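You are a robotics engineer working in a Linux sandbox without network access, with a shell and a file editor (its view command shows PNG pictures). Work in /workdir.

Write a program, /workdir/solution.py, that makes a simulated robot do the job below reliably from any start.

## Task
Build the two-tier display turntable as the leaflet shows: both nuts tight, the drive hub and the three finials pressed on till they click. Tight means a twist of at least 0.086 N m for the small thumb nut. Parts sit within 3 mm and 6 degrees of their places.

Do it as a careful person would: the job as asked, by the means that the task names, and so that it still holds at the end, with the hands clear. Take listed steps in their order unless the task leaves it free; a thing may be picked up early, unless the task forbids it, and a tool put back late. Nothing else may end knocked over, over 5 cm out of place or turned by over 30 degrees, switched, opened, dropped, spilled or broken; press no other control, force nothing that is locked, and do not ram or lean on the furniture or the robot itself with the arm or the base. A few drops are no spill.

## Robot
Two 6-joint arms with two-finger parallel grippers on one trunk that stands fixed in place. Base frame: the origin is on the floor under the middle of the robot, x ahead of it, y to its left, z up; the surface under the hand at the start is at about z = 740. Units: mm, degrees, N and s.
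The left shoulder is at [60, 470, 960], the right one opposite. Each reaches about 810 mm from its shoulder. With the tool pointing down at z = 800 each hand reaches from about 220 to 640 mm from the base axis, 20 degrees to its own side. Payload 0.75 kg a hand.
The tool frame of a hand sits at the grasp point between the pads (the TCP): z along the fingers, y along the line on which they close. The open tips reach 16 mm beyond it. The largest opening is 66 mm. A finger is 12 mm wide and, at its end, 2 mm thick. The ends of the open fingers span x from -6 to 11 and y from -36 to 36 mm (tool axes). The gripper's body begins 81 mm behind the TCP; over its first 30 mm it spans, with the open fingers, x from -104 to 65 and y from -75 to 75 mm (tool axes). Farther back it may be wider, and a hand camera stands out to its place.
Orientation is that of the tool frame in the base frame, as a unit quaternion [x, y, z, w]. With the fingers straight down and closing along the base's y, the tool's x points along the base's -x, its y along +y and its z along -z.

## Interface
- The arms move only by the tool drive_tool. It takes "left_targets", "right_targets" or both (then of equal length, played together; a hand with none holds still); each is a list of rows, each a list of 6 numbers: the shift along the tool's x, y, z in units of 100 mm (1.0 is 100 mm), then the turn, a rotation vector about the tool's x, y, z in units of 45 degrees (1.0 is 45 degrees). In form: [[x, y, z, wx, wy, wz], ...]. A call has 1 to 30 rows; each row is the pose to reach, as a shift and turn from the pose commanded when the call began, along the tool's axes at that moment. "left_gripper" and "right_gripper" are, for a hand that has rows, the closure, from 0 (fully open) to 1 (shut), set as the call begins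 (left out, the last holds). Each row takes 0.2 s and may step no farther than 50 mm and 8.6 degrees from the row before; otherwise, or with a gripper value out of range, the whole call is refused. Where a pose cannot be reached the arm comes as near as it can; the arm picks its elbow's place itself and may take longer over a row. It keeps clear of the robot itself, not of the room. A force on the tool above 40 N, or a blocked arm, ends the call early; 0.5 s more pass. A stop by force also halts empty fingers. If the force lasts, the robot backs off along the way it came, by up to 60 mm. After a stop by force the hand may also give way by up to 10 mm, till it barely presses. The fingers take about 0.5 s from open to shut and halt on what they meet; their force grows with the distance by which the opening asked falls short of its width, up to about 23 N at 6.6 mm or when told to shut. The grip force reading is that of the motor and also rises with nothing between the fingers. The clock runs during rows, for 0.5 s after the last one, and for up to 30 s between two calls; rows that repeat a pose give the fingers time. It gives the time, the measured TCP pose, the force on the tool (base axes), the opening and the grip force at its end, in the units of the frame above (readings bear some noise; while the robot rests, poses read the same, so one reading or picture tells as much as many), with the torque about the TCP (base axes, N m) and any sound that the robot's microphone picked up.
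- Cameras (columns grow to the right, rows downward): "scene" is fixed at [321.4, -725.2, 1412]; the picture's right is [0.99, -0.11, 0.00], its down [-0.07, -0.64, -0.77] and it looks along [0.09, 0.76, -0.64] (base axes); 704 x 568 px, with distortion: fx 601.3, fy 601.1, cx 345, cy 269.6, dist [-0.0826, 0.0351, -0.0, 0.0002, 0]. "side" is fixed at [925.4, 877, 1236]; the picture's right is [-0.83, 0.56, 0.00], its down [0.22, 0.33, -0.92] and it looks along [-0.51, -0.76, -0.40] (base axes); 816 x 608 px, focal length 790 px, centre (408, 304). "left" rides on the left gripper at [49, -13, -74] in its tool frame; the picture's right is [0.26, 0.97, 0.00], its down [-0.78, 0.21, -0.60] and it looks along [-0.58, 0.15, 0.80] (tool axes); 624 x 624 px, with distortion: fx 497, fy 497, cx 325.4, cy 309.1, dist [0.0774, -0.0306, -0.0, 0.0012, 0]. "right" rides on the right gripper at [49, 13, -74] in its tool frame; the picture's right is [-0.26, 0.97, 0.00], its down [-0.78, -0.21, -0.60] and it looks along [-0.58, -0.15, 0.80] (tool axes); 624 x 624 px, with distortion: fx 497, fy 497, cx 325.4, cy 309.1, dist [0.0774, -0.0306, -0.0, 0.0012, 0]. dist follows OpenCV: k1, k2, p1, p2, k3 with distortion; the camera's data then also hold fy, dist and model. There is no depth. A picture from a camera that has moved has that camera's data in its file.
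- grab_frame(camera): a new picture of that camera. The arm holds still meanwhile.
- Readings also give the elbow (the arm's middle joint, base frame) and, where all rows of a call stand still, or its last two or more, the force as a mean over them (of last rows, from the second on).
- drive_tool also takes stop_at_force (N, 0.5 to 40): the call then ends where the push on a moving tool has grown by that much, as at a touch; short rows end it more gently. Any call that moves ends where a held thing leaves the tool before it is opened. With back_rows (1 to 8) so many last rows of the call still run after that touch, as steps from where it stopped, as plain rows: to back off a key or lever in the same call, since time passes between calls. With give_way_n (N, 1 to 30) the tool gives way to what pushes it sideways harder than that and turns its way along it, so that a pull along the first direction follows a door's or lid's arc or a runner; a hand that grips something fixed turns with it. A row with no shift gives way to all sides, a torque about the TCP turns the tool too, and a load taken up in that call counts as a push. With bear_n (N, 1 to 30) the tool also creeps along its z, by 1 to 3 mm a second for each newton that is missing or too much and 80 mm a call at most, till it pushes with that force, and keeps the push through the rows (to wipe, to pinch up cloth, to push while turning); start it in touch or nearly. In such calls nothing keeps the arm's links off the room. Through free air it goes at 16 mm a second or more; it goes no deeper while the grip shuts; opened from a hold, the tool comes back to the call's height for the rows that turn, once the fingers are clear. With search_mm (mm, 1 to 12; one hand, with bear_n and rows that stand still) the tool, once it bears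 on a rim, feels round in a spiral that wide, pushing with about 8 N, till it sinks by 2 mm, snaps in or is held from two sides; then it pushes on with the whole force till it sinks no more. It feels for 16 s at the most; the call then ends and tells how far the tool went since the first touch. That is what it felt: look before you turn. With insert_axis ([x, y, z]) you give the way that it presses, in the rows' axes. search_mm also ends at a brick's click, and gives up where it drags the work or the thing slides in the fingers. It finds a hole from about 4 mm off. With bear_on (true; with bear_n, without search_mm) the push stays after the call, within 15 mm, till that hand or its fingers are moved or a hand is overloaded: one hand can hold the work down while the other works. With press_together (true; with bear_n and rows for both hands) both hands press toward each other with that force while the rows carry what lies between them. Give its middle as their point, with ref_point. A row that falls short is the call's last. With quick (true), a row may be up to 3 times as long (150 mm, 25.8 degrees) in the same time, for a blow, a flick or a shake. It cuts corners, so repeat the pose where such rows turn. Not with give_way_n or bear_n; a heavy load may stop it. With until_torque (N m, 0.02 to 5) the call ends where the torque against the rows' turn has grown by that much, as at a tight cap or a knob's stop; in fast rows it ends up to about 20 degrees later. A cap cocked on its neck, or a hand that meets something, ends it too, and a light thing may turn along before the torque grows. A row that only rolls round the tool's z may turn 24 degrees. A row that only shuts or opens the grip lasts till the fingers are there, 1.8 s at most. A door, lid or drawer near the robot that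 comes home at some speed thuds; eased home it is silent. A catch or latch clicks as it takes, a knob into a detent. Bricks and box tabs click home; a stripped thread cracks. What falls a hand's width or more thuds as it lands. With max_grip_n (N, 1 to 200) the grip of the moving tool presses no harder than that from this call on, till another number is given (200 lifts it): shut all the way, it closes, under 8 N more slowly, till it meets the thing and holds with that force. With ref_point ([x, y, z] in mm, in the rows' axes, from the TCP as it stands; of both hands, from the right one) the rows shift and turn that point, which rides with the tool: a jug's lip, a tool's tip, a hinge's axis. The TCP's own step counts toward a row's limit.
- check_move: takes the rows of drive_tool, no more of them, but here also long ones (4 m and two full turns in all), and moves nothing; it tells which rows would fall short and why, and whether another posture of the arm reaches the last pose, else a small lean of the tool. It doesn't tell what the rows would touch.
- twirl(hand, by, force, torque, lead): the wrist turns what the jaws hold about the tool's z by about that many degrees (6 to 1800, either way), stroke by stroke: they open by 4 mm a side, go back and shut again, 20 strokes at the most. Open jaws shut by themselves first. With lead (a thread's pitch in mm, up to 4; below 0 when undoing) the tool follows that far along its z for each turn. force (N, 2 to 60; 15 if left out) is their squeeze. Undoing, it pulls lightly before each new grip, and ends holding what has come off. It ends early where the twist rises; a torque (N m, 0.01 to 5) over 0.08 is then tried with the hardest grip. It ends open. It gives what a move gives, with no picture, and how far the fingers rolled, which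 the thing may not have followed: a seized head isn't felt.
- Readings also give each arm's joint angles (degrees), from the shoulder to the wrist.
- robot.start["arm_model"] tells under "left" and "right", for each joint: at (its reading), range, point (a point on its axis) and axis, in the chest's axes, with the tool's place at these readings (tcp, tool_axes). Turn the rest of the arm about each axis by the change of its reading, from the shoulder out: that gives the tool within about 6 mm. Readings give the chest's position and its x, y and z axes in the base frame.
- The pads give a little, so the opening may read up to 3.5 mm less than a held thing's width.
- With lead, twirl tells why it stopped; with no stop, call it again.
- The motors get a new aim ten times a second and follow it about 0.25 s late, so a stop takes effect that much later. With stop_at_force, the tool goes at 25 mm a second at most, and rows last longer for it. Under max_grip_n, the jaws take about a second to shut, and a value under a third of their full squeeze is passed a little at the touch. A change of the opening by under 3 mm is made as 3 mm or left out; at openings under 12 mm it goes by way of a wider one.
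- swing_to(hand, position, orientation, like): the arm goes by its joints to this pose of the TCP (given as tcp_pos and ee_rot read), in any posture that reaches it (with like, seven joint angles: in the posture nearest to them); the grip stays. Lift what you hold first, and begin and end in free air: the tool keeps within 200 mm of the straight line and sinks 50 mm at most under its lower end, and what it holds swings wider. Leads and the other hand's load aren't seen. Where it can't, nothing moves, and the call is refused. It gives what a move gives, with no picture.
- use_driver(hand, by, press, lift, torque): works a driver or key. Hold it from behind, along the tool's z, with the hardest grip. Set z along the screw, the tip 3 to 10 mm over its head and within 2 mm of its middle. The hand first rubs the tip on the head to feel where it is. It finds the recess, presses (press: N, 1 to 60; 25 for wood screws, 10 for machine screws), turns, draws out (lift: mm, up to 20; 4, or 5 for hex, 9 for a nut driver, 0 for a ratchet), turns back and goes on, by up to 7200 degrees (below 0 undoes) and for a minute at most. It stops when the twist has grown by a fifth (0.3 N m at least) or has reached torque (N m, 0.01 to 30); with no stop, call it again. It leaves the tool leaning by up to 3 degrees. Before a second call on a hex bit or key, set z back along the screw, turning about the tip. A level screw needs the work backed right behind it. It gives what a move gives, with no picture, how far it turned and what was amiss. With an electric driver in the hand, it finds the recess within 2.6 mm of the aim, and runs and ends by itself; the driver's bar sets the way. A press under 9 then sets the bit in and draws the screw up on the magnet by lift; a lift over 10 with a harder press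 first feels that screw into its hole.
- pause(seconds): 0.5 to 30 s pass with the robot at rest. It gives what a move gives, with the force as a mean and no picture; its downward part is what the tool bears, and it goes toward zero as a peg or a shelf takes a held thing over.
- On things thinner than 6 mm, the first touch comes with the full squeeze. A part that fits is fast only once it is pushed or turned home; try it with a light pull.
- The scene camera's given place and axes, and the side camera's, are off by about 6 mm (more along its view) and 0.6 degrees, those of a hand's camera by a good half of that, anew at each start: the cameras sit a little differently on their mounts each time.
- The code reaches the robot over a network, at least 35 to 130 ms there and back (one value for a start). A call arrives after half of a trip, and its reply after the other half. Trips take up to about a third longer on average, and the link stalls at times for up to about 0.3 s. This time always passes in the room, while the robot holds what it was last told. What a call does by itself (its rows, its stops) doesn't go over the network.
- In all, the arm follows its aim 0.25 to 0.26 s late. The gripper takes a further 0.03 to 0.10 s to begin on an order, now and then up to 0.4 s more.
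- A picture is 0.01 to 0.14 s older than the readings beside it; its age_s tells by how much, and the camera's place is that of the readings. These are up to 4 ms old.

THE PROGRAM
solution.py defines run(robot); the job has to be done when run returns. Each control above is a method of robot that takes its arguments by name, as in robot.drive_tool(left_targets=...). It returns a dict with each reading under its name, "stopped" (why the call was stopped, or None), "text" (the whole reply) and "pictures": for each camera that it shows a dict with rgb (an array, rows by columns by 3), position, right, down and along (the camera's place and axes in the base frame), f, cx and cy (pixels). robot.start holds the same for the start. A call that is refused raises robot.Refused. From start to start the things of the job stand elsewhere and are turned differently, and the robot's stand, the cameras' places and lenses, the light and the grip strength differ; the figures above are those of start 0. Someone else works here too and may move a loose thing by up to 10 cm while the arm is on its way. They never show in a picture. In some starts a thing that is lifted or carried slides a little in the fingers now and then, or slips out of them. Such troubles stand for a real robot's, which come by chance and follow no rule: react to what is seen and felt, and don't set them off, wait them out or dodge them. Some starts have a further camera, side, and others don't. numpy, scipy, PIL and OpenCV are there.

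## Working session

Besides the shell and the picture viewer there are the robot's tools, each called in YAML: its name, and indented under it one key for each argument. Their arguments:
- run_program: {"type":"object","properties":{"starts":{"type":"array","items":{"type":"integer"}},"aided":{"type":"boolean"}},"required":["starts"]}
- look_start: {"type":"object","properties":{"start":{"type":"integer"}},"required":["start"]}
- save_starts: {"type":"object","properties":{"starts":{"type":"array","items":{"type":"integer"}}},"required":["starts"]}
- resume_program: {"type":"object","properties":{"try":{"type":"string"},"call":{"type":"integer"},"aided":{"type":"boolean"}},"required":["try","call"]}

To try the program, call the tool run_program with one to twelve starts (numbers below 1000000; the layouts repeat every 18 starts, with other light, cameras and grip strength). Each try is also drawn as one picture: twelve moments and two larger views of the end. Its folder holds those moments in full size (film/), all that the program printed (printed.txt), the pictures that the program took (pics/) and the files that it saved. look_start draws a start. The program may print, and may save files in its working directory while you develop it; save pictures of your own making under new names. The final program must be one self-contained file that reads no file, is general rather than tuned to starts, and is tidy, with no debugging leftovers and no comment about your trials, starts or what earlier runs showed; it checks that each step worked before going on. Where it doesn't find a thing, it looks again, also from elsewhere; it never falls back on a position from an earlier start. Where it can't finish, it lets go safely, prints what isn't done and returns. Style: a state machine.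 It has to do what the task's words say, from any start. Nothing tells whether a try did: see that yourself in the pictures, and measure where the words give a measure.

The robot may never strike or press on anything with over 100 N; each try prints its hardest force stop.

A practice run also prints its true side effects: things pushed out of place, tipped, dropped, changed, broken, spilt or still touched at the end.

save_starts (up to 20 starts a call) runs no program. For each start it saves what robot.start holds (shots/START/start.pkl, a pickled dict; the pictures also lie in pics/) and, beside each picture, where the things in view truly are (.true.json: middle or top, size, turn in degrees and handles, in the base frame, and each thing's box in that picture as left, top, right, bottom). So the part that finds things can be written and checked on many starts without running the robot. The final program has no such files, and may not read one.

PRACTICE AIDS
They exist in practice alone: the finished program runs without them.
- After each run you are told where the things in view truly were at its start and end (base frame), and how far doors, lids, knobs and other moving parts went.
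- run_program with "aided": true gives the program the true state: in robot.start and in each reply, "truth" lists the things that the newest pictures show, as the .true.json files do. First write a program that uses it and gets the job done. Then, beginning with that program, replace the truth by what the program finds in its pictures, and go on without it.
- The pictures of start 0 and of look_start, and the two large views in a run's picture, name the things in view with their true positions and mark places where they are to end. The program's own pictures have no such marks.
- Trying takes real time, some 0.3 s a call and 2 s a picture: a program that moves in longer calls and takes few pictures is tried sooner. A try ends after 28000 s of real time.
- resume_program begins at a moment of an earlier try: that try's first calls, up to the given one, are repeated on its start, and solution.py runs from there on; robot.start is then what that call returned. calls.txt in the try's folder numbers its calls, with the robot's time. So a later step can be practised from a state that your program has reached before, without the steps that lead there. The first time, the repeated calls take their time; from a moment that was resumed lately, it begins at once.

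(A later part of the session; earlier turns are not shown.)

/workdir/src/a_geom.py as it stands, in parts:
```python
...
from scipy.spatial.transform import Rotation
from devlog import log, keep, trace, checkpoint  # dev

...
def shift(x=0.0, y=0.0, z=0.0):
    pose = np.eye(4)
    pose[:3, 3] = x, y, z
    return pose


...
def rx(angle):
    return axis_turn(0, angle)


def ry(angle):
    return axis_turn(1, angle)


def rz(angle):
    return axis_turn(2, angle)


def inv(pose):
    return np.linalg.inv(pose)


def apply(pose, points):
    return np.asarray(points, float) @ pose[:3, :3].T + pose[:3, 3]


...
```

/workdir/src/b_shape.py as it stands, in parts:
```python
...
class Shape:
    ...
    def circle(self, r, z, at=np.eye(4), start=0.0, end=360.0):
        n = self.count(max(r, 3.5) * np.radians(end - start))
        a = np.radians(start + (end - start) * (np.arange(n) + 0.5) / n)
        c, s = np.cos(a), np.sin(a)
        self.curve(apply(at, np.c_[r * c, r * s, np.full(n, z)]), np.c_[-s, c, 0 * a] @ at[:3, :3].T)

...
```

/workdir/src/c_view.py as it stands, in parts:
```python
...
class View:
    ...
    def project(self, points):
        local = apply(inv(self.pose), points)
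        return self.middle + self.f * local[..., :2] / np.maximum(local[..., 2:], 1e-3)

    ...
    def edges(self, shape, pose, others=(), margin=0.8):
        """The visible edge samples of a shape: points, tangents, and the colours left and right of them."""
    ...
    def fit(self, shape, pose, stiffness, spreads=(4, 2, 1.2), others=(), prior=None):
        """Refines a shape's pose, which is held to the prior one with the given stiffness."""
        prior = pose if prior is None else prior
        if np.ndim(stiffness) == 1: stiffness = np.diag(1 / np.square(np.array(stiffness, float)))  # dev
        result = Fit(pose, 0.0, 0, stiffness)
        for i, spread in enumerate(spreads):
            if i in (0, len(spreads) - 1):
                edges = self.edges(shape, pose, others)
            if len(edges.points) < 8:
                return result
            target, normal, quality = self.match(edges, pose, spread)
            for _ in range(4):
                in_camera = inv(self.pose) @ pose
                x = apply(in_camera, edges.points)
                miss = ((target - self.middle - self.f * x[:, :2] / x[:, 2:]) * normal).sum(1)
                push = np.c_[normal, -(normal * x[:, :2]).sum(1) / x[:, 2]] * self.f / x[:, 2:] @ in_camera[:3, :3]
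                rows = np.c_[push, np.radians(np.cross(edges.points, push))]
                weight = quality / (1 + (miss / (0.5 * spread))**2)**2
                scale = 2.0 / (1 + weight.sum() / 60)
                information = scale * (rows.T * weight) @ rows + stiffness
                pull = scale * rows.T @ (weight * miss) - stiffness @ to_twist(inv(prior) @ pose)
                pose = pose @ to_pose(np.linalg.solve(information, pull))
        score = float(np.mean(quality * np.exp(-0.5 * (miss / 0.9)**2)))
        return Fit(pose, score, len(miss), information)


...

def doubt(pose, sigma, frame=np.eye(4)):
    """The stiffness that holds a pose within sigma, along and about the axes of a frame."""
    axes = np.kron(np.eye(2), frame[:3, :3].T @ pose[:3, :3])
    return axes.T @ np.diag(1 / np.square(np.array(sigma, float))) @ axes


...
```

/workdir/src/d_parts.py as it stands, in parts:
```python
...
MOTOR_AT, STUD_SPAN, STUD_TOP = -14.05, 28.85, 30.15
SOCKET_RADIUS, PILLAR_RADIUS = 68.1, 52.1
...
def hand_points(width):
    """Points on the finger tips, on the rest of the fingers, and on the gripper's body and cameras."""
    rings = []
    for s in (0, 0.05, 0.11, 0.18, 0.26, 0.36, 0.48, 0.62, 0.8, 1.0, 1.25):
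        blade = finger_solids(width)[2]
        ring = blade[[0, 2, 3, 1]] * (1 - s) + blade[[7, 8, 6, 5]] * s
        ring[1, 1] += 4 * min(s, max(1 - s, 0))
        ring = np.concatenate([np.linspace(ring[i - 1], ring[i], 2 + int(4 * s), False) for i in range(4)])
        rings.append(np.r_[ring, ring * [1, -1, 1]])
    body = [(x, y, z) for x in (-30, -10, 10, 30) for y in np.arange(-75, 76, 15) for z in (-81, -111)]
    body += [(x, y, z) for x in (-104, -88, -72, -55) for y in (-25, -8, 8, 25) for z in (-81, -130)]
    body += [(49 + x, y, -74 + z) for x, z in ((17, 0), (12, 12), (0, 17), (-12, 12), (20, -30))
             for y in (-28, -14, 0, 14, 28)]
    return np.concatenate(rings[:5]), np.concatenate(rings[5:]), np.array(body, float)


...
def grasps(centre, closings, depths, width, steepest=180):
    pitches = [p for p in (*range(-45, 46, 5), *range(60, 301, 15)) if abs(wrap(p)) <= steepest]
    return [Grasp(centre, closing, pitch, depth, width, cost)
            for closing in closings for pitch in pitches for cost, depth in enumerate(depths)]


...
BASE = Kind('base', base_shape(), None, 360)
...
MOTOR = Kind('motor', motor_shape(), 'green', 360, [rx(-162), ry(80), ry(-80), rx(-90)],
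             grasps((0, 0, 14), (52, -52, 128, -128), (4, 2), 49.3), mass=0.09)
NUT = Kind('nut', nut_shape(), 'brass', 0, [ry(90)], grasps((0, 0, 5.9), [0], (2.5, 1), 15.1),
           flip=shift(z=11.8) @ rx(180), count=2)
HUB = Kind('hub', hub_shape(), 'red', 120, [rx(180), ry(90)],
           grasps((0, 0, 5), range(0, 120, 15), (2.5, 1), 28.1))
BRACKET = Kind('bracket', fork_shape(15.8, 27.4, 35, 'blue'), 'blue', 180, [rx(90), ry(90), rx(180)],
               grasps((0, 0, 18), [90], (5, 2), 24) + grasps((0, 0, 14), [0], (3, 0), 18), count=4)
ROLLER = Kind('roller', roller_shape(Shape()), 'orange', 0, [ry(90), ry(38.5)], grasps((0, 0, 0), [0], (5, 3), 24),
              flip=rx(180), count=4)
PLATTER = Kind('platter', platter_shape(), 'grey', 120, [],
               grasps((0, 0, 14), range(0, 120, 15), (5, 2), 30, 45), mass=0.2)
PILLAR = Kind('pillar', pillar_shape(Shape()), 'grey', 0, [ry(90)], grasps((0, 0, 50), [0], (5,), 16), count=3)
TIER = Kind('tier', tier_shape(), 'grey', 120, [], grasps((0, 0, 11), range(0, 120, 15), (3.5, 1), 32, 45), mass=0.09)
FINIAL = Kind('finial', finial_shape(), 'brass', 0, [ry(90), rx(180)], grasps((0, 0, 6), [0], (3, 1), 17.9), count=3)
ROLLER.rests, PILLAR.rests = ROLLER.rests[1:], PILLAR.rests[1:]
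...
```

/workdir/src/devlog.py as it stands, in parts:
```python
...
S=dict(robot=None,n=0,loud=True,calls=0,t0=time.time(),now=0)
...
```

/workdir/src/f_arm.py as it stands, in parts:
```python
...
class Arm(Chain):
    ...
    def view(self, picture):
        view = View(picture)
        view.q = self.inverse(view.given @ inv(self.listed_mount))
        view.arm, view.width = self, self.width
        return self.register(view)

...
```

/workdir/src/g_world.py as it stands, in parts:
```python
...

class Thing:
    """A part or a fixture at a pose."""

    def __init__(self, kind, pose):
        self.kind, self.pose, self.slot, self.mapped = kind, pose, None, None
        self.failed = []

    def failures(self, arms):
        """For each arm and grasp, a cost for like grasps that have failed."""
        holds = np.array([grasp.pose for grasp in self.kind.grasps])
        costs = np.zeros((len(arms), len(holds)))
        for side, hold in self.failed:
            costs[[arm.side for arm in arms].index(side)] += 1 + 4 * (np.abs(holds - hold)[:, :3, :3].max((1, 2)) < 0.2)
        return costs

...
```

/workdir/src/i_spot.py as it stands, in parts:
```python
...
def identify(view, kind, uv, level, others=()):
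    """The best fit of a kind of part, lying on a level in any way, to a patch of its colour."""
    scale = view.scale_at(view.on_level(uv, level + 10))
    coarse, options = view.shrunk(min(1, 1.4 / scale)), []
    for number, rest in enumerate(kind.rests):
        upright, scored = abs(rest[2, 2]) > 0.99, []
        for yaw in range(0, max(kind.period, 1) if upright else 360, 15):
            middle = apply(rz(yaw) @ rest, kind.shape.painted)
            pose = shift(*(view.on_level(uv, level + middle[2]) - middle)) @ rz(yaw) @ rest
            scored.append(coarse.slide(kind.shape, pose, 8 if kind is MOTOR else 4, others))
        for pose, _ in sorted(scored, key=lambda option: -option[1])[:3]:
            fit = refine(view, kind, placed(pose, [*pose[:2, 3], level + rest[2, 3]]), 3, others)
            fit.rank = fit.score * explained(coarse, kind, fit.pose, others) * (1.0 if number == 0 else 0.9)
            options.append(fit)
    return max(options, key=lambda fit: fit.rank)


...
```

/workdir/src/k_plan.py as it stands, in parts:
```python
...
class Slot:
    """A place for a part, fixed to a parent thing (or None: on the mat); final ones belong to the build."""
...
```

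```bash
cd /workdir; cat src/k_plan.py src/m_job.py src/devlog.py dev/head.py dev/t.py dev/s1.py dev/p1.py dev/sol_dev.py
```

```text
from j_scene import *  # dev

# ---------------------------------------------------------------------------
# Planning: which part goes where, by which arm, and whether it is set down on the way
# ---------------------------------------------------------------------------

STEPS = [(MOTOR, BASE, [shift(0, MOTOR_AT, 0.5)]),
         (NUT, BASE, [shift(side * STUD_SPAN, MOTOR_AT, 19.5) for side in (-1, 1)]),
         (HUB, MOTOR, [shift(0, -MOTOR_AT, 23.5)]),
         (BRACKET, BASE, [rz(45 + 90 * k) @ shift(SOCKET_RADIUS) for k in range(4)]),
         (ROLLER, BRACKET, [shift(z=29.9) @ ry(90)]),
         (PLATTER, BASE, [shift(z=41.9)]),
         (PILLAR, PLATTER, [rz(120 * k) @ shift(PILLAR_RADIUS, 0, 6) for k in range(3)]),
         (TIER, PLATTER, [shift(z=69.4)]),
         (FINIAL, TIER, [rz(120 * k) @ shift(PILLAR_RADIUS, 0, 4.9) for k in range(3)])]
HOVER, RELAY_COST, STEEPEST = 42.0, 9.0, 52.0


class Slot:
    """A place for a part, fixed to a parent thing (or None: on the mat); final ones belong to the build."""

    def __init__(self, kind, parent, offset, final=True):
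        self.kind, self.parent, self.offset, self.final = kind, parent, offset, final

    @property
    def pose(self):
        return self.offset if self.parent is None else self.parent.pose @ self.offset


class Transfer:
    """One pick and place: the part, the arm, the grasp, the tool's pose at the pick, and the slot."""

    def __init__(self, thing, arm, grasp, tool, slot):
        self.thing, self.arm, self.grasp, self.tool, self.slot = thing, arm, grasp, tool, slot


def tilt_of(poses):
    return np.degrees(np.arccos(np.clip(-poses[..., 2, 2], -1, 1)))


def posture_costs(arm, tools, openings, heights, rise=30.0):
    """How awkward it is for an arm to work at each of some tool poses; inf where it can't."""
    costs, tilt = np.full(len(tools), np.inf), tilt_of(tools)
    wrist = tools[:, :3, 3] - WRIST_TO_TCP * tools[:, :3, 2] - arm.shoulder
    index = np.flatnonzero((tilt < STEEPEST) & (np.linalg.norm(wrist, axis=1) < UPPER_ARM + FOREARM + 15))
    if not len(index):
        return costs
    q = arm.joints(tools[index])
    room = np.minimum(np.minimum(q - JOINT_LOW, JOINT_HIGH - q).min(1), arm.room(shift(z=rise) @ tools[index]))
    costs[index] = np.where(room > 0, (tilt[index] / 20)**2 + 3 * ramp(q[:, 2], 62, 31)**2 + 3 * ramp(room, 10, 0)
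                            + (q[:, 3] / 60)**2 + (q[:, 5] / 170)**2, np.inf)
    for opening in np.unique(openings):
        index = np.flatnonzero(np.isfinite(costs) & (openings == opening))
        if len(index):
            gap = np.minimum.reduce([heights.hand_gap(tools[index] @ shift(z=-back), opening) for back in (0, 12, 25)])
            roomy = heights.hand_gap(tools[index], opening + 4, 2) > 0
            costs[index] += np.where(gap > 0.4, 2 * ramp(gap, 3, 0.4) + 2 * ~roomy, np.inf)
    return costs


def grasp_table(arms, kind, pose, heights, turning=False):
    """For each arm and grasp, the cost and the tool pose of holding a part at a pose in the best way."""
    holds = np.array([grasp.pose for grasp in kind.grasps])
    tools = pose @ kind.symmetries[:, None] @ holds
    openings = np.tile([round(grasp.width + 6) for grasp in kind.grasps], len(tools))
    costs = np.array([posture_costs(arm, tools.reshape(-1, 4, 4), openings, heights) for arm in arms])
    costs = costs.reshape(len(arms), *tools.shape[:2]) + turning * tilt_of(tools)
    return costs.min(1) + [0.7 * grasp.cost for grasp in kind.grasps], tools[costs.argmin(1), np.arange(len(holds))]


def relay_slots(scene, arms, thing, heights):
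    """Places where a part can be set down to be taken anew."""
    kind, slots = thing.kind, []
    if kind in SEATS:
        seat, inside = SEATS[kind]
        empty = [fixture for fixture in scene.all(seat) if not scene.taken(kind, fixture.pose @ inside, thing)]
        return [Slot(kind, fixture, inside, False) for fixture in empty]
    radius = np.linalg.norm(kind.shape.corners[:, :2], axis=1).max()
    spots = scene.free_spots(min(radius + 12, 0.6 * radius + 18), heights)
    spots = spots[heights.under(spots, int(radius) + 5) < scene.floor + 1]
    far = np.array([np.linalg.norm(spots - arm.shoulder[:2], axis=1) for arm in arms])
    for rating in (far.max(0), np.abs(far - 450).min(0)) * 4:
        if len(spots) and np.isfinite(rating.min()):
            spot = spots[rating.argmin()]
            rating[np.linalg.norm(spots - spot, axis=1) < 45] = np.inf
            slots += [Slot(kind, None, shift(*spot, scene.floor) @ rz(yaw) @ kind.rests[0], False)
                      for yaw in range(0, max(kind.period, 1), 20)]
    return slots


def plan(scene, arms, things, slots):
    """The next transfer for some like parts and their open slots, or None. Hard slots come first."""
    kind, heights = things[0].kind, [scene.heights(thing) for thing in things]
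    picks = [grasp_table(arms, kind, thing.pose, around) for thing, around in zip(things, heights)]
    picks = [(costs + thing.failures(arms), tools) for thing, (costs, tools) in zip(things, picks)]
    around = heights[0] if len(things) == 1 else scene.heights()
    places = [grasp_table(arms, kind, slot.pose, around, kind is NUT)[0] for slot in slots]
    direct = np.array([[(pick + place).min() for place in places] for pick, _ in picks])
    least = np.array([[pick.min() + place.min() + RELAY_COST for place in places] for pick, _ in picks])
    pairs = list(zip(*linear_sum_assignment(np.minimum(np.minimum(direct, least + 5), 1e3))))

    def transfer(i, place, slot):
        a, g = np.unravel_index((picks[i][0] + place).argmin(), place.shape)
        log('plan', kind.name, things[i].centre.round(), arms[a].side, 'to', slot.pose[:3, 3].round(), slot.final,  # dev
            'costs', round(picks[i][0][a, g], 1), round(place[a, g], 1), 'tilt', round(tilt_of(picks[i][1][a, g])))  # dev
        return Transfer(things[i], arms[a], kind.grasps[g], picks[i][1][a, g], slot)

    easy = [(i, j) for i, j in pairs if direct[i, j] < least[i, j] + 3]
    if easy:
        i, j = max(easy, key=lambda pair: places[pair[1]].min())
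        return transfer(i, places[j], slots[j])
    for i, j in sorted(pairs, key=lambda pair: least[pair]):
        relays = relay_slots(scene, arms, things[i], heights[i])
        tables = [grasp_table(arms, kind, slot.pose, heights[i])[0] for slot in relays]
        onward = [(table + places[j]).min() + RELAY_COST for table in tables]
        if tables:
            best = np.min([table + rest for table, rest in zip(tables, onward)], axis=0)
            onward = [min(rest, (table + best).min() + RELAY_COST) for table, rest in zip(tables, onward)]
        options = [(places[j], slots[j])] + [(t + rest, slot) for t, rest, slot in zip(tables, onward, relays)]
        place, slot = min(options, key=lambda option: (picks[i][0] + option[0]).min())
        if np.isfinite((picks[i][0] + place).min()):
            return transfer(i, place, slot)
    return None
from k_plan import *  # dev

# ---------------------------------------------------------------------------
# The job, as a state machine
# ---------------------------------------------------------------------------


class Job:
    """Each state is a method that returns the next state, or None at the end."""

    def __init__(self, robot):
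        self.robot = robot
        self.arms = [Arm(robot, 'left'), Arm(robot, 'right')]
        self.things, self.views, self.floor = [], [], TABLE_TOP + 10
        self.active = None

    def heights(self, without=None):
        return Heights([thing for thing in self.things if thing is not without], self.floor, without)

    def travel(self, arm, pose, opening=None, load=None, heights=None):
        if self.active not in (None, arm):
            self.park(self.active)
        self.active = arm
        if not arm.in_step:
            arm.regain_step()
        arm.sweep(route(arm, pose, heights or self.heights(), max(arm.width, opening or 0), load), opening)

    def park(self, arm):
        self.active = arm
        self.travel(arm, shift(350, -400 * arm.sign, 980) @ TOOL_DOWN, FULL_OPENING)
        self.active = None

    def look_at(self, arm, target, distance, wanted_slant=25):
        """A view of a point from about that far, or None where the arm can't get one."""
        heights = self.heights()
        for reach in (distance, 1.2 * distance, 1.5 * distance, 0.8 * distance):
            poses = viewpoints(arm, target, reach, heights)
            if len(poses):
                effort = np.abs(arm.joints(poses) - arm.q).max(1)
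                cost = np.abs(slant(arm, poses) - wanted_slant) + 0.15 * effort
                self.travel(arm, poses[cost.argmin()], FULL_OPENING, heights=heights)
                return arm.look()
        return None

    def survey(self):
        for arm in self.arms:
            self.park(arm)
        for arm in self.arms:
            views = []
            for x, y in ((380, 590), (590, 590), (590, 350), (380, 350), (380, 110), (590, 110)):
                views.append(self.look_at(arm, np.array([x, -y * arm.sign, TABLE_TOP]), 350))
            views = [view for view in views if view]
            mounts = sorted((fit_fingers(arm, view) for view in views), key=lambda found: -found[1])
            change = np.median([to_twist(mount @ inv(arm.listed_mount)) for mount, _ in mounts[:5]], axis=0)
            arm.mount = arm.finger_mount = to_pose(change) @ arm.listed_mount
            self.views += [arm.register(view) for view in views]
        return self.calibrate

    def calibrate(self):
        landmarks, sightings = [], []
        for kind in (BASE, TIER):
            view, fit = find_large(self.views, kind)
            landmarks.append(Thing(kind, fit.pose))
            sightings.append((view, landmarks[-1], fit))
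        heights = self.heights()
        for arm in self.arms[::-1]:
            options = [(pose, thing, far) for thing in landmarks for far in (190, 250, 320, 400)
                       for pose in viewpoints(arm, thing.centre, far, heights) if slant(arm, pose) < 58]
            joints = arm.joints(np.array([pose for pose, _, _ in options]))
            worth = np.array([(1 if thing.kind is BASE else 0.6) * 250 / max(far, 250) for _, thing, far in options])
            worth *= (0.5 + 0.5 * ramp(joints[:, 2], 35, 55)) * (np.abs(joints[:, 5]) < 120)
            chosen = [int(worth.argmax())]
            while len(chosen) < 8:
                apart = np.linalg.norm((joints[:, None] - joints[chosen]) * [3, 2, 1, 2, 1, 1], axis=2)
                chosen.append(int((apart.min(1) * worth).argmax()))
            while chosen:
                k = min(chosen, key=lambda k: np.abs(joints[k] - arm.q).max())
                chosen.remove(k)
                self.travel(arm, options[k][0], FULL_OPENING, heights=heights)
                self.views.append(arm.look())
        for rough in (True, False):
            known = [view for view, _, _ in sightings] if rough else []
            sightings = sightings if rough else []
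            for view in self.views:
                for thing in landmarks:
                    if view not in known and view.bare_of_fingers(view.project(thing.centre) + np.array([[0, 0], [0, -60]])).any():
                        fit = fit_large(view, thing.kind, thing.pose, 90 if rough else 12)
                        if 0: log('sight', view.arm.side, thing.kind.name, view.q, round(fit.score, 2), fit.count, to_twist(fit.pose))  # dev
                        if fit.score > 0.45 and fit.count > 0.25 * len(thing.kind.shape.edges):
                            fit.pose = thing.kind.nearest(fit.pose, thing.pose)
                            sightings.append((view, thing, fit))
            for arm in self.arms:
                arm.balance = mat_balance([s for s in sightings if s[0].arm is arm])
            calibrate(self.arms, landmarks, sightings)
            for view in self.views:
                view.arm.register(view)
        self.base, self.tier = landmarks
        self.floor = self.base.pose[2, 3] - PLATE
        log('balance', [arm.balance for arm in self.arms])  # dev
        checkpoint(self)  # dev
        return None


def run(robot):
    state = Job(robot).survey
    while state:
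        state = state()
import pickle,os,time
import numpy as np
np.set_printoptions(suppress=True,linewidth=200,precision=2)
S=dict(robot=None,n=0,loud=True,calls=0,t0=time.time(),now=0)
def log(*a):
    line=' '.join(str(x) for x in a)
    if S['robot'] is None:
        if S['loud']: print(line)
        return
    with open('log.txt','a') as f: f.write(f"[{S['calls']} {S['now']:.0f}s {time.time()-S['t0']:.0f}r] {line}\n")
def keep(view,picture):
    if S['robot'] is None: return
    os.makedirs('views',exist_ok=True)
    import cv2
    p={k:v for k,v in picture.items() if k!='rgb'};p['jpg']=cv2.imencode('.jpg',picture['rgb'][:,:,::-1],[1,97,cv2.IMWRITE_JPEG_SAMPLING_FACTOR,cv2.IMWRITE_JPEG_SAMPLING_FACTOR_444])[1]
    a=view.arm;view.number=S['calls']
    pickle.dump(dict(picture=p,side=a.side,width=a.width,offsets=a.offsets,mount=a.mount,drift=a.drift,footing=a.footing,balance=view.balance),open(f"views/{S['calls']:04d}.pkl",'wb'))
STD=('t:','left_','right_','chest ','left joints','right joints')
def trace(arm):
    if S['robot'] is None: return
    r=arm.reply
    with open('trace.txt','a') as f: f.write(f"[{S['calls']} {r['t']:.1f}] {arm.side[0]} p{arm.pose[:3,3].round(1)} q{arm.q.round(2)} lag{(arm.q-arm.aim).round(2)} w{arm.width} F{r[arm.side+'_contact_force']} T{r[arm.side+'_wrist_torque']}\n")
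class Spy:
    def __init__(s,robot,calls=0):
        s.r=robot;s.start=robot.start;s.Refused=robot.Refused;S['robot']=s;S['calls']=calls;S['t0']=time.time()
    def __getattr__(s,name):
        if name.startswith('__'): raise AttributeError(name)
        f=getattr(s.r,name)
        def g(**k):
            try: o=f(**k)
            except s.Refused as e:
                log('REFUSED',name,str(e)[:300]);raise
            S['calls']+=1;S['now']=o.get('t',S['now'])
            extra=[l for l in o['text'].splitlines() if not l.startswith(STD)] if name!='grab_frame' else []
            if extra or o.get('stopped'): log('REPLY',name,o.get('stopped'),extra)
            return o
        return g
    def __reduce__(s): return (type(None),())
def checkpoint(job):
    if S['robot'] is None: return
    os.makedirs('ck',exist_ok=True)
    import io
    from d_parts import Kind
    from c_view import View
    class P(pickle.Pickler):
        def persistent_id(s,o):
            if isinstance(o,Kind): return 'kind:'+o.name
            if isinstance(o,View): return 'view'
            if isinstance(o,Spy): return 'robot'
    with open(f"ck/{S['calls']:04d}.pkl",'wb') as f: P(f).dump(job)
def restore(path,robot=None):
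    import d_parts
    class U(pickle.Unpickler):
        def persistent_load(s,p):
            return getattr(d_parts,p[5:].upper()) if p.startswith('kind:') else robot if p=='robot' else None
    return U(open(path,'rb')).load()
import os,sys
os.environ['OMP_NUM_THREADS']=os.environ['OPENBLAS_NUM_THREADS']='1'
sys.path.insert(0,'/workdir/src')
import devlog,m_job
from m_job import *
def resume(robot,run,n):
    spy=devlog.Spy(robot,n);job=devlog.restore(f'/workdir/runs/{run}/ck/{n:04d}.pkl',spy);return job
import sys;sys.path.insert(0,'/workdir/src');sys.path.insert(0,'/workdir/dev')
import pickle,glob,time,json
from m_job import *
import devlog
from mont import mont
from d import pk,draw,top
class Fake:
    Refused=RuntimeError
    def __init__(s,n=1): s.start=pk(f'/workdir/shots/{n}/start.pkl')
def lview(f,arms=None):
    j=pk(f);p=j['picture'];p['rgb']=cv2.imdecode(p['jpg'],1)[:,:,::-1]
    if arms: a=arms[j['side']=='right']
    else:
        a=Arm(Fake(),j['side']);a.offsets,a.mount,a.drift,a.footing=j['offsets'],j['mount'],j.get('drift',a.drift),j.get('footing',a.footing)
    if not arms: a.balance=j.get('balance',a.balance)
    a.width=j['width'];v=a.view(p);v.number=int(f[-8:-4]);return v
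def crop(v,P,half,things=(),sc=400,gam=0.75,text=None):
    c=v.project(np.array(P,float));r=max(half*v.f/np.linalg.norm(P-v.pose[:3,3]),6)
    im=cv2.resize(draw(v,list(things),sc/2/int(r),(*c,r),gam=gam),(sc,sc),interpolation=cv2.INTER_AREA)
    if text: cv2.putText(im,text,(3,14),0,0.45,(0,0,0),3);cv2.putText(im,text,(3,14),0,0.45,(0,255,255),1)
    return im
def load(run,n=None):
    job=devlog.restore(sorted(glob.glob(f'runs/{run}/ck/*.pkl'))[0] if n is None else f'runs/{run}/ck/{n:04d}.pkl');job.views=[lview(f,job.arms) for f in sorted(glob.glob(f'runs/{run}/views/*.pkl'))[:28]];return job
def truth(start):
    out={}
    for f in glob.glob(f'shots/{start%18}/pics/*true.json'):
        j=json.load(open(f))
        for t in j if isinstance(j,list) else j['things']: out[(t['name'],*t['centre'])]=t
    return list(out.values())
from t import *
from j_scene import *
def mk(run):
    job=load(run)
    if run<'014':
        for a in job.arms: a.balance=a.balance*np.array([1.12/1.19,1,.825/.8])
    for v in job.views: v.arm.register(v)
    sc=Scene();sc.floor=job.floor;sc.things=[job.base,Thing(FENCE,job.base.pose),job.tier];sc.scan(job.views)
    for v in job.views: sc.chart(v)
    job.scene=sc;return job
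if __name__=='__main__':
  print({k.name:len(k.grasps) for k in PARTS})
  ims=[]
  for run in sys.argv[1:]:
    devlog.S['loud']=False;t0=time.time();job=mk(run);sc=job.scene;st=int(run.split('start')[1])
    print(run,'time',round(time.time()-t0),'missing',[k.name for k in sc.missing()])
    T=truth(st);tier=[t for t in T if 'tier' in t['name']][0];off=job.tier.pose@inv(shift(*tier['centre'][:2],761))
    for t in T:
        c=apply(off,t['centre']);th=min((x for x in sc.things if x.kind.name in t['name'].split()[-1]),key=lambda x:norm(x.centre-c),default=None)
        if th is None or norm(th.centre-c)>(5 if th.kind in(MOTOR,PLATTER) else 3) or t['tilt']%90>1: print('  ',t['name'],c.round(),t['yaw'],t['tilt'],th and (th.centre.round(),round(angle_between(th.pose[:3,2],UP))))
    print('   ',[(x.kind.name,x.centre.round().tolist(),round(angle_between(x.pose[:3,2],UP))) for x in sc.things if x.kind in(HUB,FINIAL)])
    devlog.S['robot']=1;import os;os.chdir('runs/'+run);devlog.S['calls']=9999;devlog.checkpoint(job);os.chdir('../..');devlog.S['robot']=None
    H=sc.heights();im=np.dstack([(sc.bare>0)*120,sc.seen*60+(sc.bare>0)*60,(H.under(CELLS)>sc.floor+1)*255]).astype(np.uint8)
    for c in sc.free_spots(25,H): im[(c[0]-240)//5,(c[1]+760)//5]=(255,255,0)
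    ims.append(im[::-1,::-1])
  mont(ims,2,'dev/v/a.png',2.5)
from t import *
for run in sys.argv[1:]:
    job=devlog.restore(sorted(glob.glob(f'runs/{run}/ck/*.pkl'))[-1]);sc=job.scene;t0=time.time();out=[];devlog.S['loud']=False
    for t in sc.things: t.failed=[];t.slot=None
    for kind,parent,offs in STEPS:
        slots=[Slot(kind,p,o) for p in sc.all(parent) for o in offs];n=0
        while slots:
            th=[t for t in sc.all(kind) if t.slot is None];tr=plan(sc,job.arms,th,slots);n+=1
            if tr is None or n>10:
                out.append(f'{kind.name.upper()}-FAIL{[t.centre.round().tolist() for t in th]}{[s.pose[:3,3].round().tolist() for s in slots]}')
                for t,s in zip(th,slots): t.pose=s.pose;t.slot=s
                break
            c,T=grasp_table([tr.arm],kind,tr.slot.pose,sc.heights(tr.thing),kind is NUT);g=kind.grasps.index(tr.grasp)
            out.append(f"{kind.name[:3]}{'' if tr.slot.final else '*'}:{tr.arm.side[0]}{tilt_of(tr.tool):.0f}/{tr.arm.joints(tr.tool)[2]:.0f}>{tilt_of(T[0,g]):.0f}/{tr.arm.joints(T[0,g])[2]:.0f}")
            tr.thing.pose=tr.slot.pose
            if tr.slot.final: tr.thing.slot=tr.slot;slots.remove(tr.slot)
    print(run,round(time.time()-t0),' '.join(out))
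import os,sys
os.environ['OMP_NUM_THREADS']=os.environ['OPENBLAS_NUM_THREADS']='1'
sys.path.insert(0,'/workdir/src')
import devlog,m_job
def run(robot):
    m_job.run(devlog.Spy(robot))
```

View /workdir/start0/pics/000_scene.png

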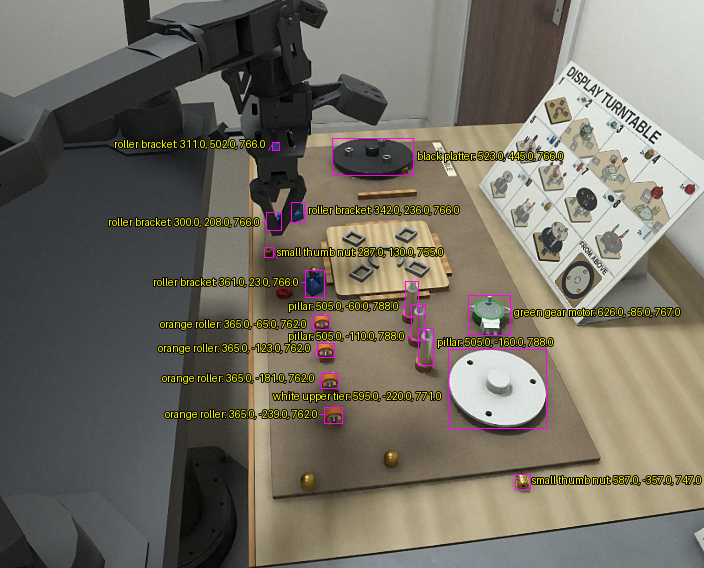

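```bash
cd /workdir; ls; ls dev/v | head -50; ls runs; ls runs/013_start0 runs/013_start0/ck; cat dev/d.py dev/mont.py
```

```text
dev
pics
runs
shots
solution.py
src
start0
a.png
b.png
c.png
leaf.png
003_start3
004_start0
005_start0
006_start1
007_start1
008_start1
009_start1
010_start1
011_start1
011_start10
011_start8
012_start10
013_start0
013_start12
013_start13
013_start17
013_start3
013_start8
runs/013_start0:
calls.txt
ck
film
film.png
log.txt
pics
printed.txt
solution.py
trace.txt
views

runs/013_start0/ck:
0063.pkl
9999.pkl
import sys;sys.path.insert(0,'/workdir/src');sys.path.insert(0,'/workdir/dev')
import pickle,glob,time,json
from c_view import *
from mont import mont
np.set_printoptions(suppress=True,linewidth=200,precision=2)
def pk(f): return pickle.load(open(f,'rb'))
def draw(v,things,sc=1,crop=None,gam=0.8,text=None):
    im=(255*(np.clip(v.rgb,0,255)/255)**gam).astype(np.uint8)[:,:,::-1].copy()
    x0,y0=0,0
    if crop is not None:
        cx,cy,r=[int(a) for a in crop];x0,y0=cx-r,cy-r
        im=cv2.copyMakeBorder(im,1000,1000,1000,1000,0)[1000+y0:1000+y0+2*r,1000+x0:1000+x0+2*r]
    im=cv2.resize(im,None,fx=sc,fy=sc,interpolation=cv2.INTER_CUBIC)
    for k,(s,p) in enumerate(things):
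        e=v.edges(s,p,[t for i,t in enumerate(things) if i!=k and t[0] is not s and False])
        uv=(v.project(apply(p,e.points))-[x0,y0]+0.5)*sc-0.5
        for u in uv: cv2.circle(im,(int(u[0]*16),int(u[1]*16)),12,[(0,0,255),(0,255,0),(255,0,255),(255,255,0)][k%4],-1,cv2.LINE_AA,4)
    if text: cv2.putText(im,text,(3,14),0,0.5,(0,255,255),1)
    return im
def top(v,c,z,half,res):
    n=int(2*half*res);g=(np.arange(n)+0.5)/res-half
    X=np.stack(np.broadcast_arrays(c[0]-g[:,None],c[1]-g[None,:],z),-1)
    im=sample(v.rgb,v.project(X));im=(255*(np.clip(im,0,255)/255)**0.8).astype(np.uint8)[:,:,::-1].copy()
    for k in range(-int(half//10)*10,int(half)+1,10):
        u=int((half-k)*res);cv2.line(im,(u,0),(u,8 if k%50 else 16),(0,0,255));cv2.line(im,(0,u),(8 if k%50 else 16,u),(0,0,255))
    return im
def mount(h):
    s=1 if h=='left' else -1
    M=np.eye(4);a=unit([-0.577,0.1525*s,0.8025]);r=unit([0.1525*s,0.577,0]);M[:3]=np.c_[r,np.cross(a,r),a,[48.7,-13*s,-73.3]];return M
def fingers(w):
    s=Shape()
    for side in(-1,1):
        V=np.array([[7.75,0,16.5],[-2,-0.14,16.1],[7.56,1.56,17.06],[-22.04,5.58,-39.5],[13.98,15.62,-14.5],[-2,1.5,16.3],[-22,22,-40],[21,5,-40],[19,26,-40]])*[1,side,1]+[0,side*w/2,0]
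        for a,b in((0,1),(1,3),(2,4)): s.line(V[a],V[b])
        s.solid(V,'black')
        s.solid(np.array([[x,y,z] for x,z in((20,-36),(27.5,-43),(29,-52),(20,-66),(-22,-66),(-24,-40)) for y in(4,28)])*[1,side,1]+[0,side*w/2,0],'black')
    return s.close()
def calmount(js,h):
    M=mount(h);P=np.eye(4)
    for j in js:
        v=View(j,M);s=fingers(j['read'][h+'_grip_width'] if 'read' in j else 66)
        P=v.fit(s,P,[4,4,4,.4,.4,.4],spreads=(30,20,12,6,3,1.5,1.2),prior=np.eye(4)).pose
    return inv(P)@M
def bundle(make,th,free,obs,spreads=(3,2,1.2,1.2),sigma=None,verbose=True):
    """obs: list of [view,pose]; refines th (dict) and poses"""
    for sp in spreads:
        S=make(th);Sd=[]
        for k in free:
            t=dict(th);t[k]+=1e-3;s=make(t);s.edges=np.concatenate(s.lines)[S.kept,:6];Sd.append(s)
        H=np.eye(len(free))*1.0;g=np.zeros(len(free));keep=[];rs=[]
        for o in obs:
            v,pose=o[0],o[1];others=o[2] if len(o)>2 else ()
            F=v.fit(S,pose,[30]*3+[10]*3 if sigma is None else sigma,spreads=(sp,sp),others=others);o[1]=pose=F.pose
            e=v.edges(S,pose,others)
            if len(e.points)<10: continue
            t,n,q=v.match(e,pose,sp);eye=apply(inv(pose),v.pose[:3,3])
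            f=lambda P,T=pose:((v.project(apply(T,P))-t)*n).sum(1)
            r=f(e.points);w=q/(1+(r/(0.5*sp))**2)**2
            A=np.array([(f(s.outline(eye)[0][e.index])-r)/1e-3 for s in Sd]).T
            B=np.array([(f(e.points,pose@to_pose(d*1e-3))-r)/1e-3 for d in np.eye(6)]).T
            Hb=(B.T*w)@B+np.diag(1/np.square(np.array([30]*3+[10]*3 if sigma is None else sigma,float)));Hab=(A.T*w)@B
            H+=(A.T*w)@A-Hab@np.linalg.solve(Hb,Hab.T);g+=A.T@(w*r)-Hab@np.linalg.solve(Hb,B.T@(w*r));rs.append(F.score)
        d=-np.linalg.solve(H,g)
        for k,x in zip(free,d): th[k]+=x
        if verbose: print(sp,'score',np.round([np.min(rs),np.median(rs)],2),'step',np.round(np.abs(d).max(),2))
    sd=np.sqrt(np.diag(np.linalg.inv(H)))
    print(' '.join(f'{k}={th[k]:.2f}({s:.2f})' for k,s in zip(free,sd)))
    return th
import sys,cv2,numpy as np
def mont(ims,cols,out,scale=1):
    h=max(i.shape[0] for i in ims);w=max(i.shape[1] for i in ims)
    rows=(len(ims)+cols-1)//cols
    M=np.zeros((rows*h,cols*w,3),np.uint8)
    for k,i in enumerate(ims):
        r,c=divmod(k,cols);M[r*h:r*h+i.shape[0],c*w:c*w+i.shape[1]]=i
    if scale!=1: M=cv2.resize(M,None,fx=scale,fy=scale,interpolation=cv2.INTER_AREA if scale<1 else cv2.INTER_CUBIC)
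    cv2.imwrite(out,M)
if __name__=='__main__':
    out=sys.argv[1];cols=int(sys.argv[2]);sc=float(sys.argv[3])
    ims=[]
    for f in sys.argv[4:]:
        i=cv2.imread(f);cv2.putText(i,f[-28:],(3,14),0,0.5,(0,255,255),1);ims.append(i)
    mont(ims,cols,out,sc)
```

View /workdir/dev/v/leaf.png

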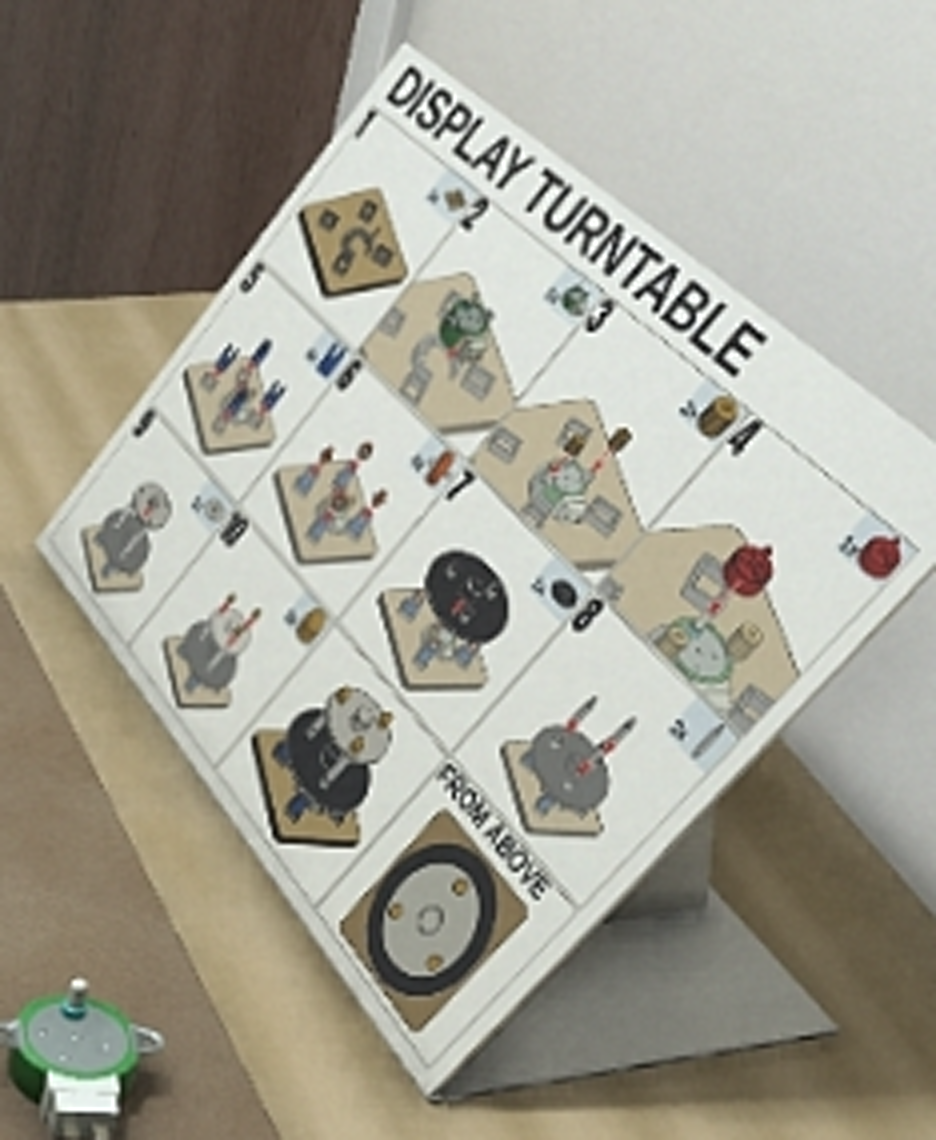

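```bash
cd /workdir; cat runs/013_start0/log.txt | cut -c1-260; tail -5 runs/013_start0/trace.txt; tail -3 runs/013_start0/calls.txt | cut -c1-200
```

```text
[29 46s 48r] large base 4 0.49 0.81 932 [493.34  79.73 767.07   1.16  -2.44  -3.35]
[29 46s 49r] large tier 8 0.53 0.81 349 [ 609.85 -224.9   764.21   -0.18   -1.66   -2.91]
[63 115s 119r] calibrated 26 rms [0.3 0.3 0.3 0.4 0.3 0.1 0.3 0.6 0.2 0.3 0.4 0.5 0.3 0.3 0.3 0.3 0.4 0.4 0.5 0.7 0.6 0.3 0.5 0.4 0.6 0.3] [[-0.66 -0.11 -0.05  2.57  1.02  1.91]
 [ 3.26  3.33  6.78  0.04  0.01 -0.08]
 [-0.19 -0.22  0.48  0.2  -0.06 -0.  ]
 [-0.09 -0.1  -0.08 -0.24  1.37 -3.16]
 [ 1.39  2.16  4.   -0.01 -0.03  0.07]
 [ 0.04 -0.1   0.28 -0.03 -0.11 -0.  ]] [array([488.97,  90.72, 767.45,   0.09,  -0.06,  -0.13]), array([ 593.02, -219.31,  767.6 ,    0.  ,   -0.04,   -0.15])]
[63 115s 123r] calibrated 27 rms [0.2 0.3 0.4 0.3 0.3 0.1 0.2 0.6 0.2 0.3 0.4 0.5 0.3 0.3 0.3 0.3 0.4 0.3 0.4 0.6 0.6 0.3 0.5 0.3 0.6 0.6 0.3] [[-0.6  -0.11 -0.05  2.58  1.03  1.91]
 [ 3.32  2.94  6.74  0.01  0.03 -0.08]
 [-0.2  -0.21  0.5   0.2  -0.07 -0.  ]
 [-0.14 -0.09 -0.08 -0.23  1.37 -3.16]
 [ 0.51  1.64  3.94 -0.01 -0.03  0.08]
 [ 0.02 -0.1   0.3  -0.03 -0.11 -0.  ]] [array([488.59,  89.92, 767.38,   0.1 ,  -0.05,  -0.18]), array([ 592.42, -220.24,  767.52,    0.01,   -0.04,   -0.2 ])]
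[63 115s 123r] balance [array([1.09, 1.  , 0.97]), array([1.06, 1.  , 0.99])]
[55 99.3] l p[511.1  83.5 878.7] q[28.62 47.64 58.83 41.58 68.35 89.8 ] lag[ 0.18  0.3   0.12 -0.45  0.17 -0.34] w66.1 F[0.8, -1.0, 3.8] T[0.16, 0.08, -0.2]
[57 106.2] l p[501.  104.8 870.3] q[ 46.04  46.62  55.63 -19.49  73.67 -83.07] lag[-0.1   3.16  0.71  0.11 -0.03  0.59] w66.1 F[-1.1, 1.2, -7.1] T[-0.22, -0.08, -0.05]
[58 108.0] l p[503.6 103.5 879.1] q[ 47.39  46.56  55.13 -24.06  74.33 -96.39] lag[-0.05  3.17  0.44  0.14  0.25  0.27] w66.1 F[2.1, -2.0, -5.7] T[-0.17, -0.01, -0.03]
[60 111.0] l p[535.6 205.6 875.1] q[ 23.45  45.07  56.85  15.69  80.44 -99.58] lag[ 0.21  3.06 -0.07 -0.56  0.22  0.2 ] w66.1 F[4.4, -2.2, -4.3] T[0.01, -0.25, 0.06]
[62 115.3] l p[491.1  95.2 879.9] q[  47.89   30.18   91.16  -42.56   30.47 -115.07] lag[-0.13  2.71 -0.16  0.36  0.4  -0.16] w66.1 F[10.4, -10.3, -3.2] T[0.19, 0.12, 0.18]
61 111.2 s grab_frame
62 115.3 s drive_tool
63 115.5 s grab_frame
```

```bash
cd /workdir; mkdir -p bak; cp -r src bak/src_013; rm src/j_job.py
python - <<'EOF'
import re
def sub(f,a,b,n=1):
    s=open(f).read();assert a in s,(f,a);open(f,'w').write(s.replace(a,b) if n==0 else s.replace(a,b,n))
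sub('src/a_geom.py','import log, keep, trace, checkpoint  # dev','import log, keep, trace, checkpoint, show  # dev')
# hand camera
sub('src/d_parts.py','''    body += [(49 + x, y, -74 + z) for x, z in ((17, 0), (12, 12), (0, 17), (-12, 12), (20, -30))
             for y in (-28, -14, 0, 14, 28)]
''','''    body += [(x, y, z) for x, z in ((44, -72), (55, -70), (66, -81), (66, -105)) for y in (-21, -7, 7, 21)]
''')
sub('src/d_parts.py',"[ry(90), rx(180)], grasps((0, 0, 6), [0], (3, 1), 17.9)","[ry(90)], grasps((0, 0, 6), [0], (3, 1), 17.9)")
sub('src/c_view.py','''def doubt(pose, sigma, frame=np.eye(4)):
    """The stiffness that holds a pose within sigma, along and about the axes of a frame."""
    axes = np.kron(np.eye(2), frame[:3, :3].T @ pose[:3, :3])
''','''def doubt(pose, sigma, frame=None):
    """The stiffness that holds a pose within sigma, along and about the axes of a frame (or its own level ones)."""
    inside = inv(shift(*pose[:3, 3]) if frame is None else frame) @ pose
    axes = np.kron(np.eye(2), inside[:3, :3])
    axes[:3, 3:] = np.radians(np.cross(inside[:3, 3], inside[:3, :3].T).T)
''')
sub('src/c_view.py','''        if np.ndim(stiffness) == 1: stiffness = np.diag(1 / np.square(np.array(stiffness, float)))  # dev
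''','')
sub('src/i_spot.py',"(1.0 if number == 0 else 0.9)","(1.0 if number == 0 else 0.8)")
s=open('src/k_plan.py').read()
steps=s[s.index('STEPS = ['):s.index('HOVER, RELAY')]
slot=s[s.index('class Slot:'):s.index('class Transfer:')]
s=s.replace(steps,'').replace(slot,'')
s=s.replace("min(radius + 12, 0.6 * radius + 18)","min(radius + 12, 0.15 * radius + 20)")
open('src/k_plan.py','w').write(s)
open('src/d_parts.py','a').write('''
# The leaflet's steps: a kind of part, the kind that it goes on, its places there, and how high above them it enters.
STEPS = [(MOTOR, BASE, [shift(0, MOTOR_AT, 0.5)], 11.5),
         (NUT, BASE, [shift(side * STUD_SPAN, MOTOR_AT, 19.5) for side in (-1, 1)], 10.7),
         (HUB, MOTOR, [shift(0, -MOTOR_AT, 23.5)], 11.4),
         (BRACKET, BASE, [rz(45 + 90 * k) @ shift(SOCKET_RADIUS) for k in range(4)], 8.0),
         (ROLLER, BRACKET, [shift(z=29.9) @ ry(90)], 7.6),
         (PLATTER, HUB, [shift(z=17.9)], 5.0),
         (PILLAR, PLATTER, [rz(120 * k) @ shift(PILLAR_RADIUS, 0, 6) for k in range(3)], 13.5),
         (TIER, PLATTER, [shift(z=69.4)], 14.3),
         (FINIAL, TIER, [rz(120 * k) @ shift(PILLAR_RADIUS, 0, 4.9) for k in range(3)], 9.4)]
''')
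sub('src/g_world.py','''class Thing:
    """A part or a fixture at a pose."""

    def __init__(self, kind, pose):
        self.kind, self.pose, self.slot, self.mapped = kind, pose, None, None
        self.failed = []
''','''class Slot:
    """A place for a part, fixed to a parent thing (or None: on the mat); final ones belong to the build."""

    def __init__(self, kind, parent, offset, entry, final=True):
        self.kind, self.parent, self.offset, self.entry, self.final = kind, parent, offset, entry, final

    @property
    def pose(self):
        return self.offset if self.parent is None else self.parent.pose @ self.offset


class Thing:
    """A part or a fixture at a pose, with the slot in which it sits and those that it offers."""

    def __init__(self, kind, pose):
        self.kind, self.pose, self.slot, self.mapped = kind, pose, None, None
        self.slots = [Slot(part, self, offset, entry) for part, parent, offsets, entry in STEPS
                      if parent is kind for offset in offsets]
        self.failed, self.fast = [], False
''')
sub('src/k_plan.py',"Slot(kind, fixture, inside, False)","Slot(kind, fixture, inside, 13, False)")
sub('src/k_plan.py',"@ kind.rests[0], False)","@ kind.rests[0], 0, False)")
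open('src/devlog.py','a').write('''
def show(view,bodies,label,half=45):
    if S['robot'] is None: return
    import cv2
    from a_geom import apply
    os.makedirs('dbg',exist_ok=True)
    im=(255*(np.clip(view.rgb,0,255)/255)**0.75).astype(np.uint8)[:,:,::-1].copy()
    for k,(s,p) in enumerate(bodies):
        e=view.edges(s,p,[b for b in bodies if b[1] is not p])
        for u in view.project(apply(p,e.points)): cv2.circle(im,(int(u[0]*16),int(u[1]*16)),14,[(0,0,255),(0,255,0),(255,0,255),(255,255,0)][min(k,3)],-1,cv2.LINE_AA,4)
    t=f"{S['calls']} {label}"
    cv2.putText(im,t,(3,18),0,0.6,(0,0,0),4);cv2.putText(im,t,(3,18),0,0.6,(0,255,255),1)
    cv2.imwrite(f"dbg/{S['calls']:04d}_{label.split()[0]}.jpg",im)
''')
EOF
```

```text
(no output)
```

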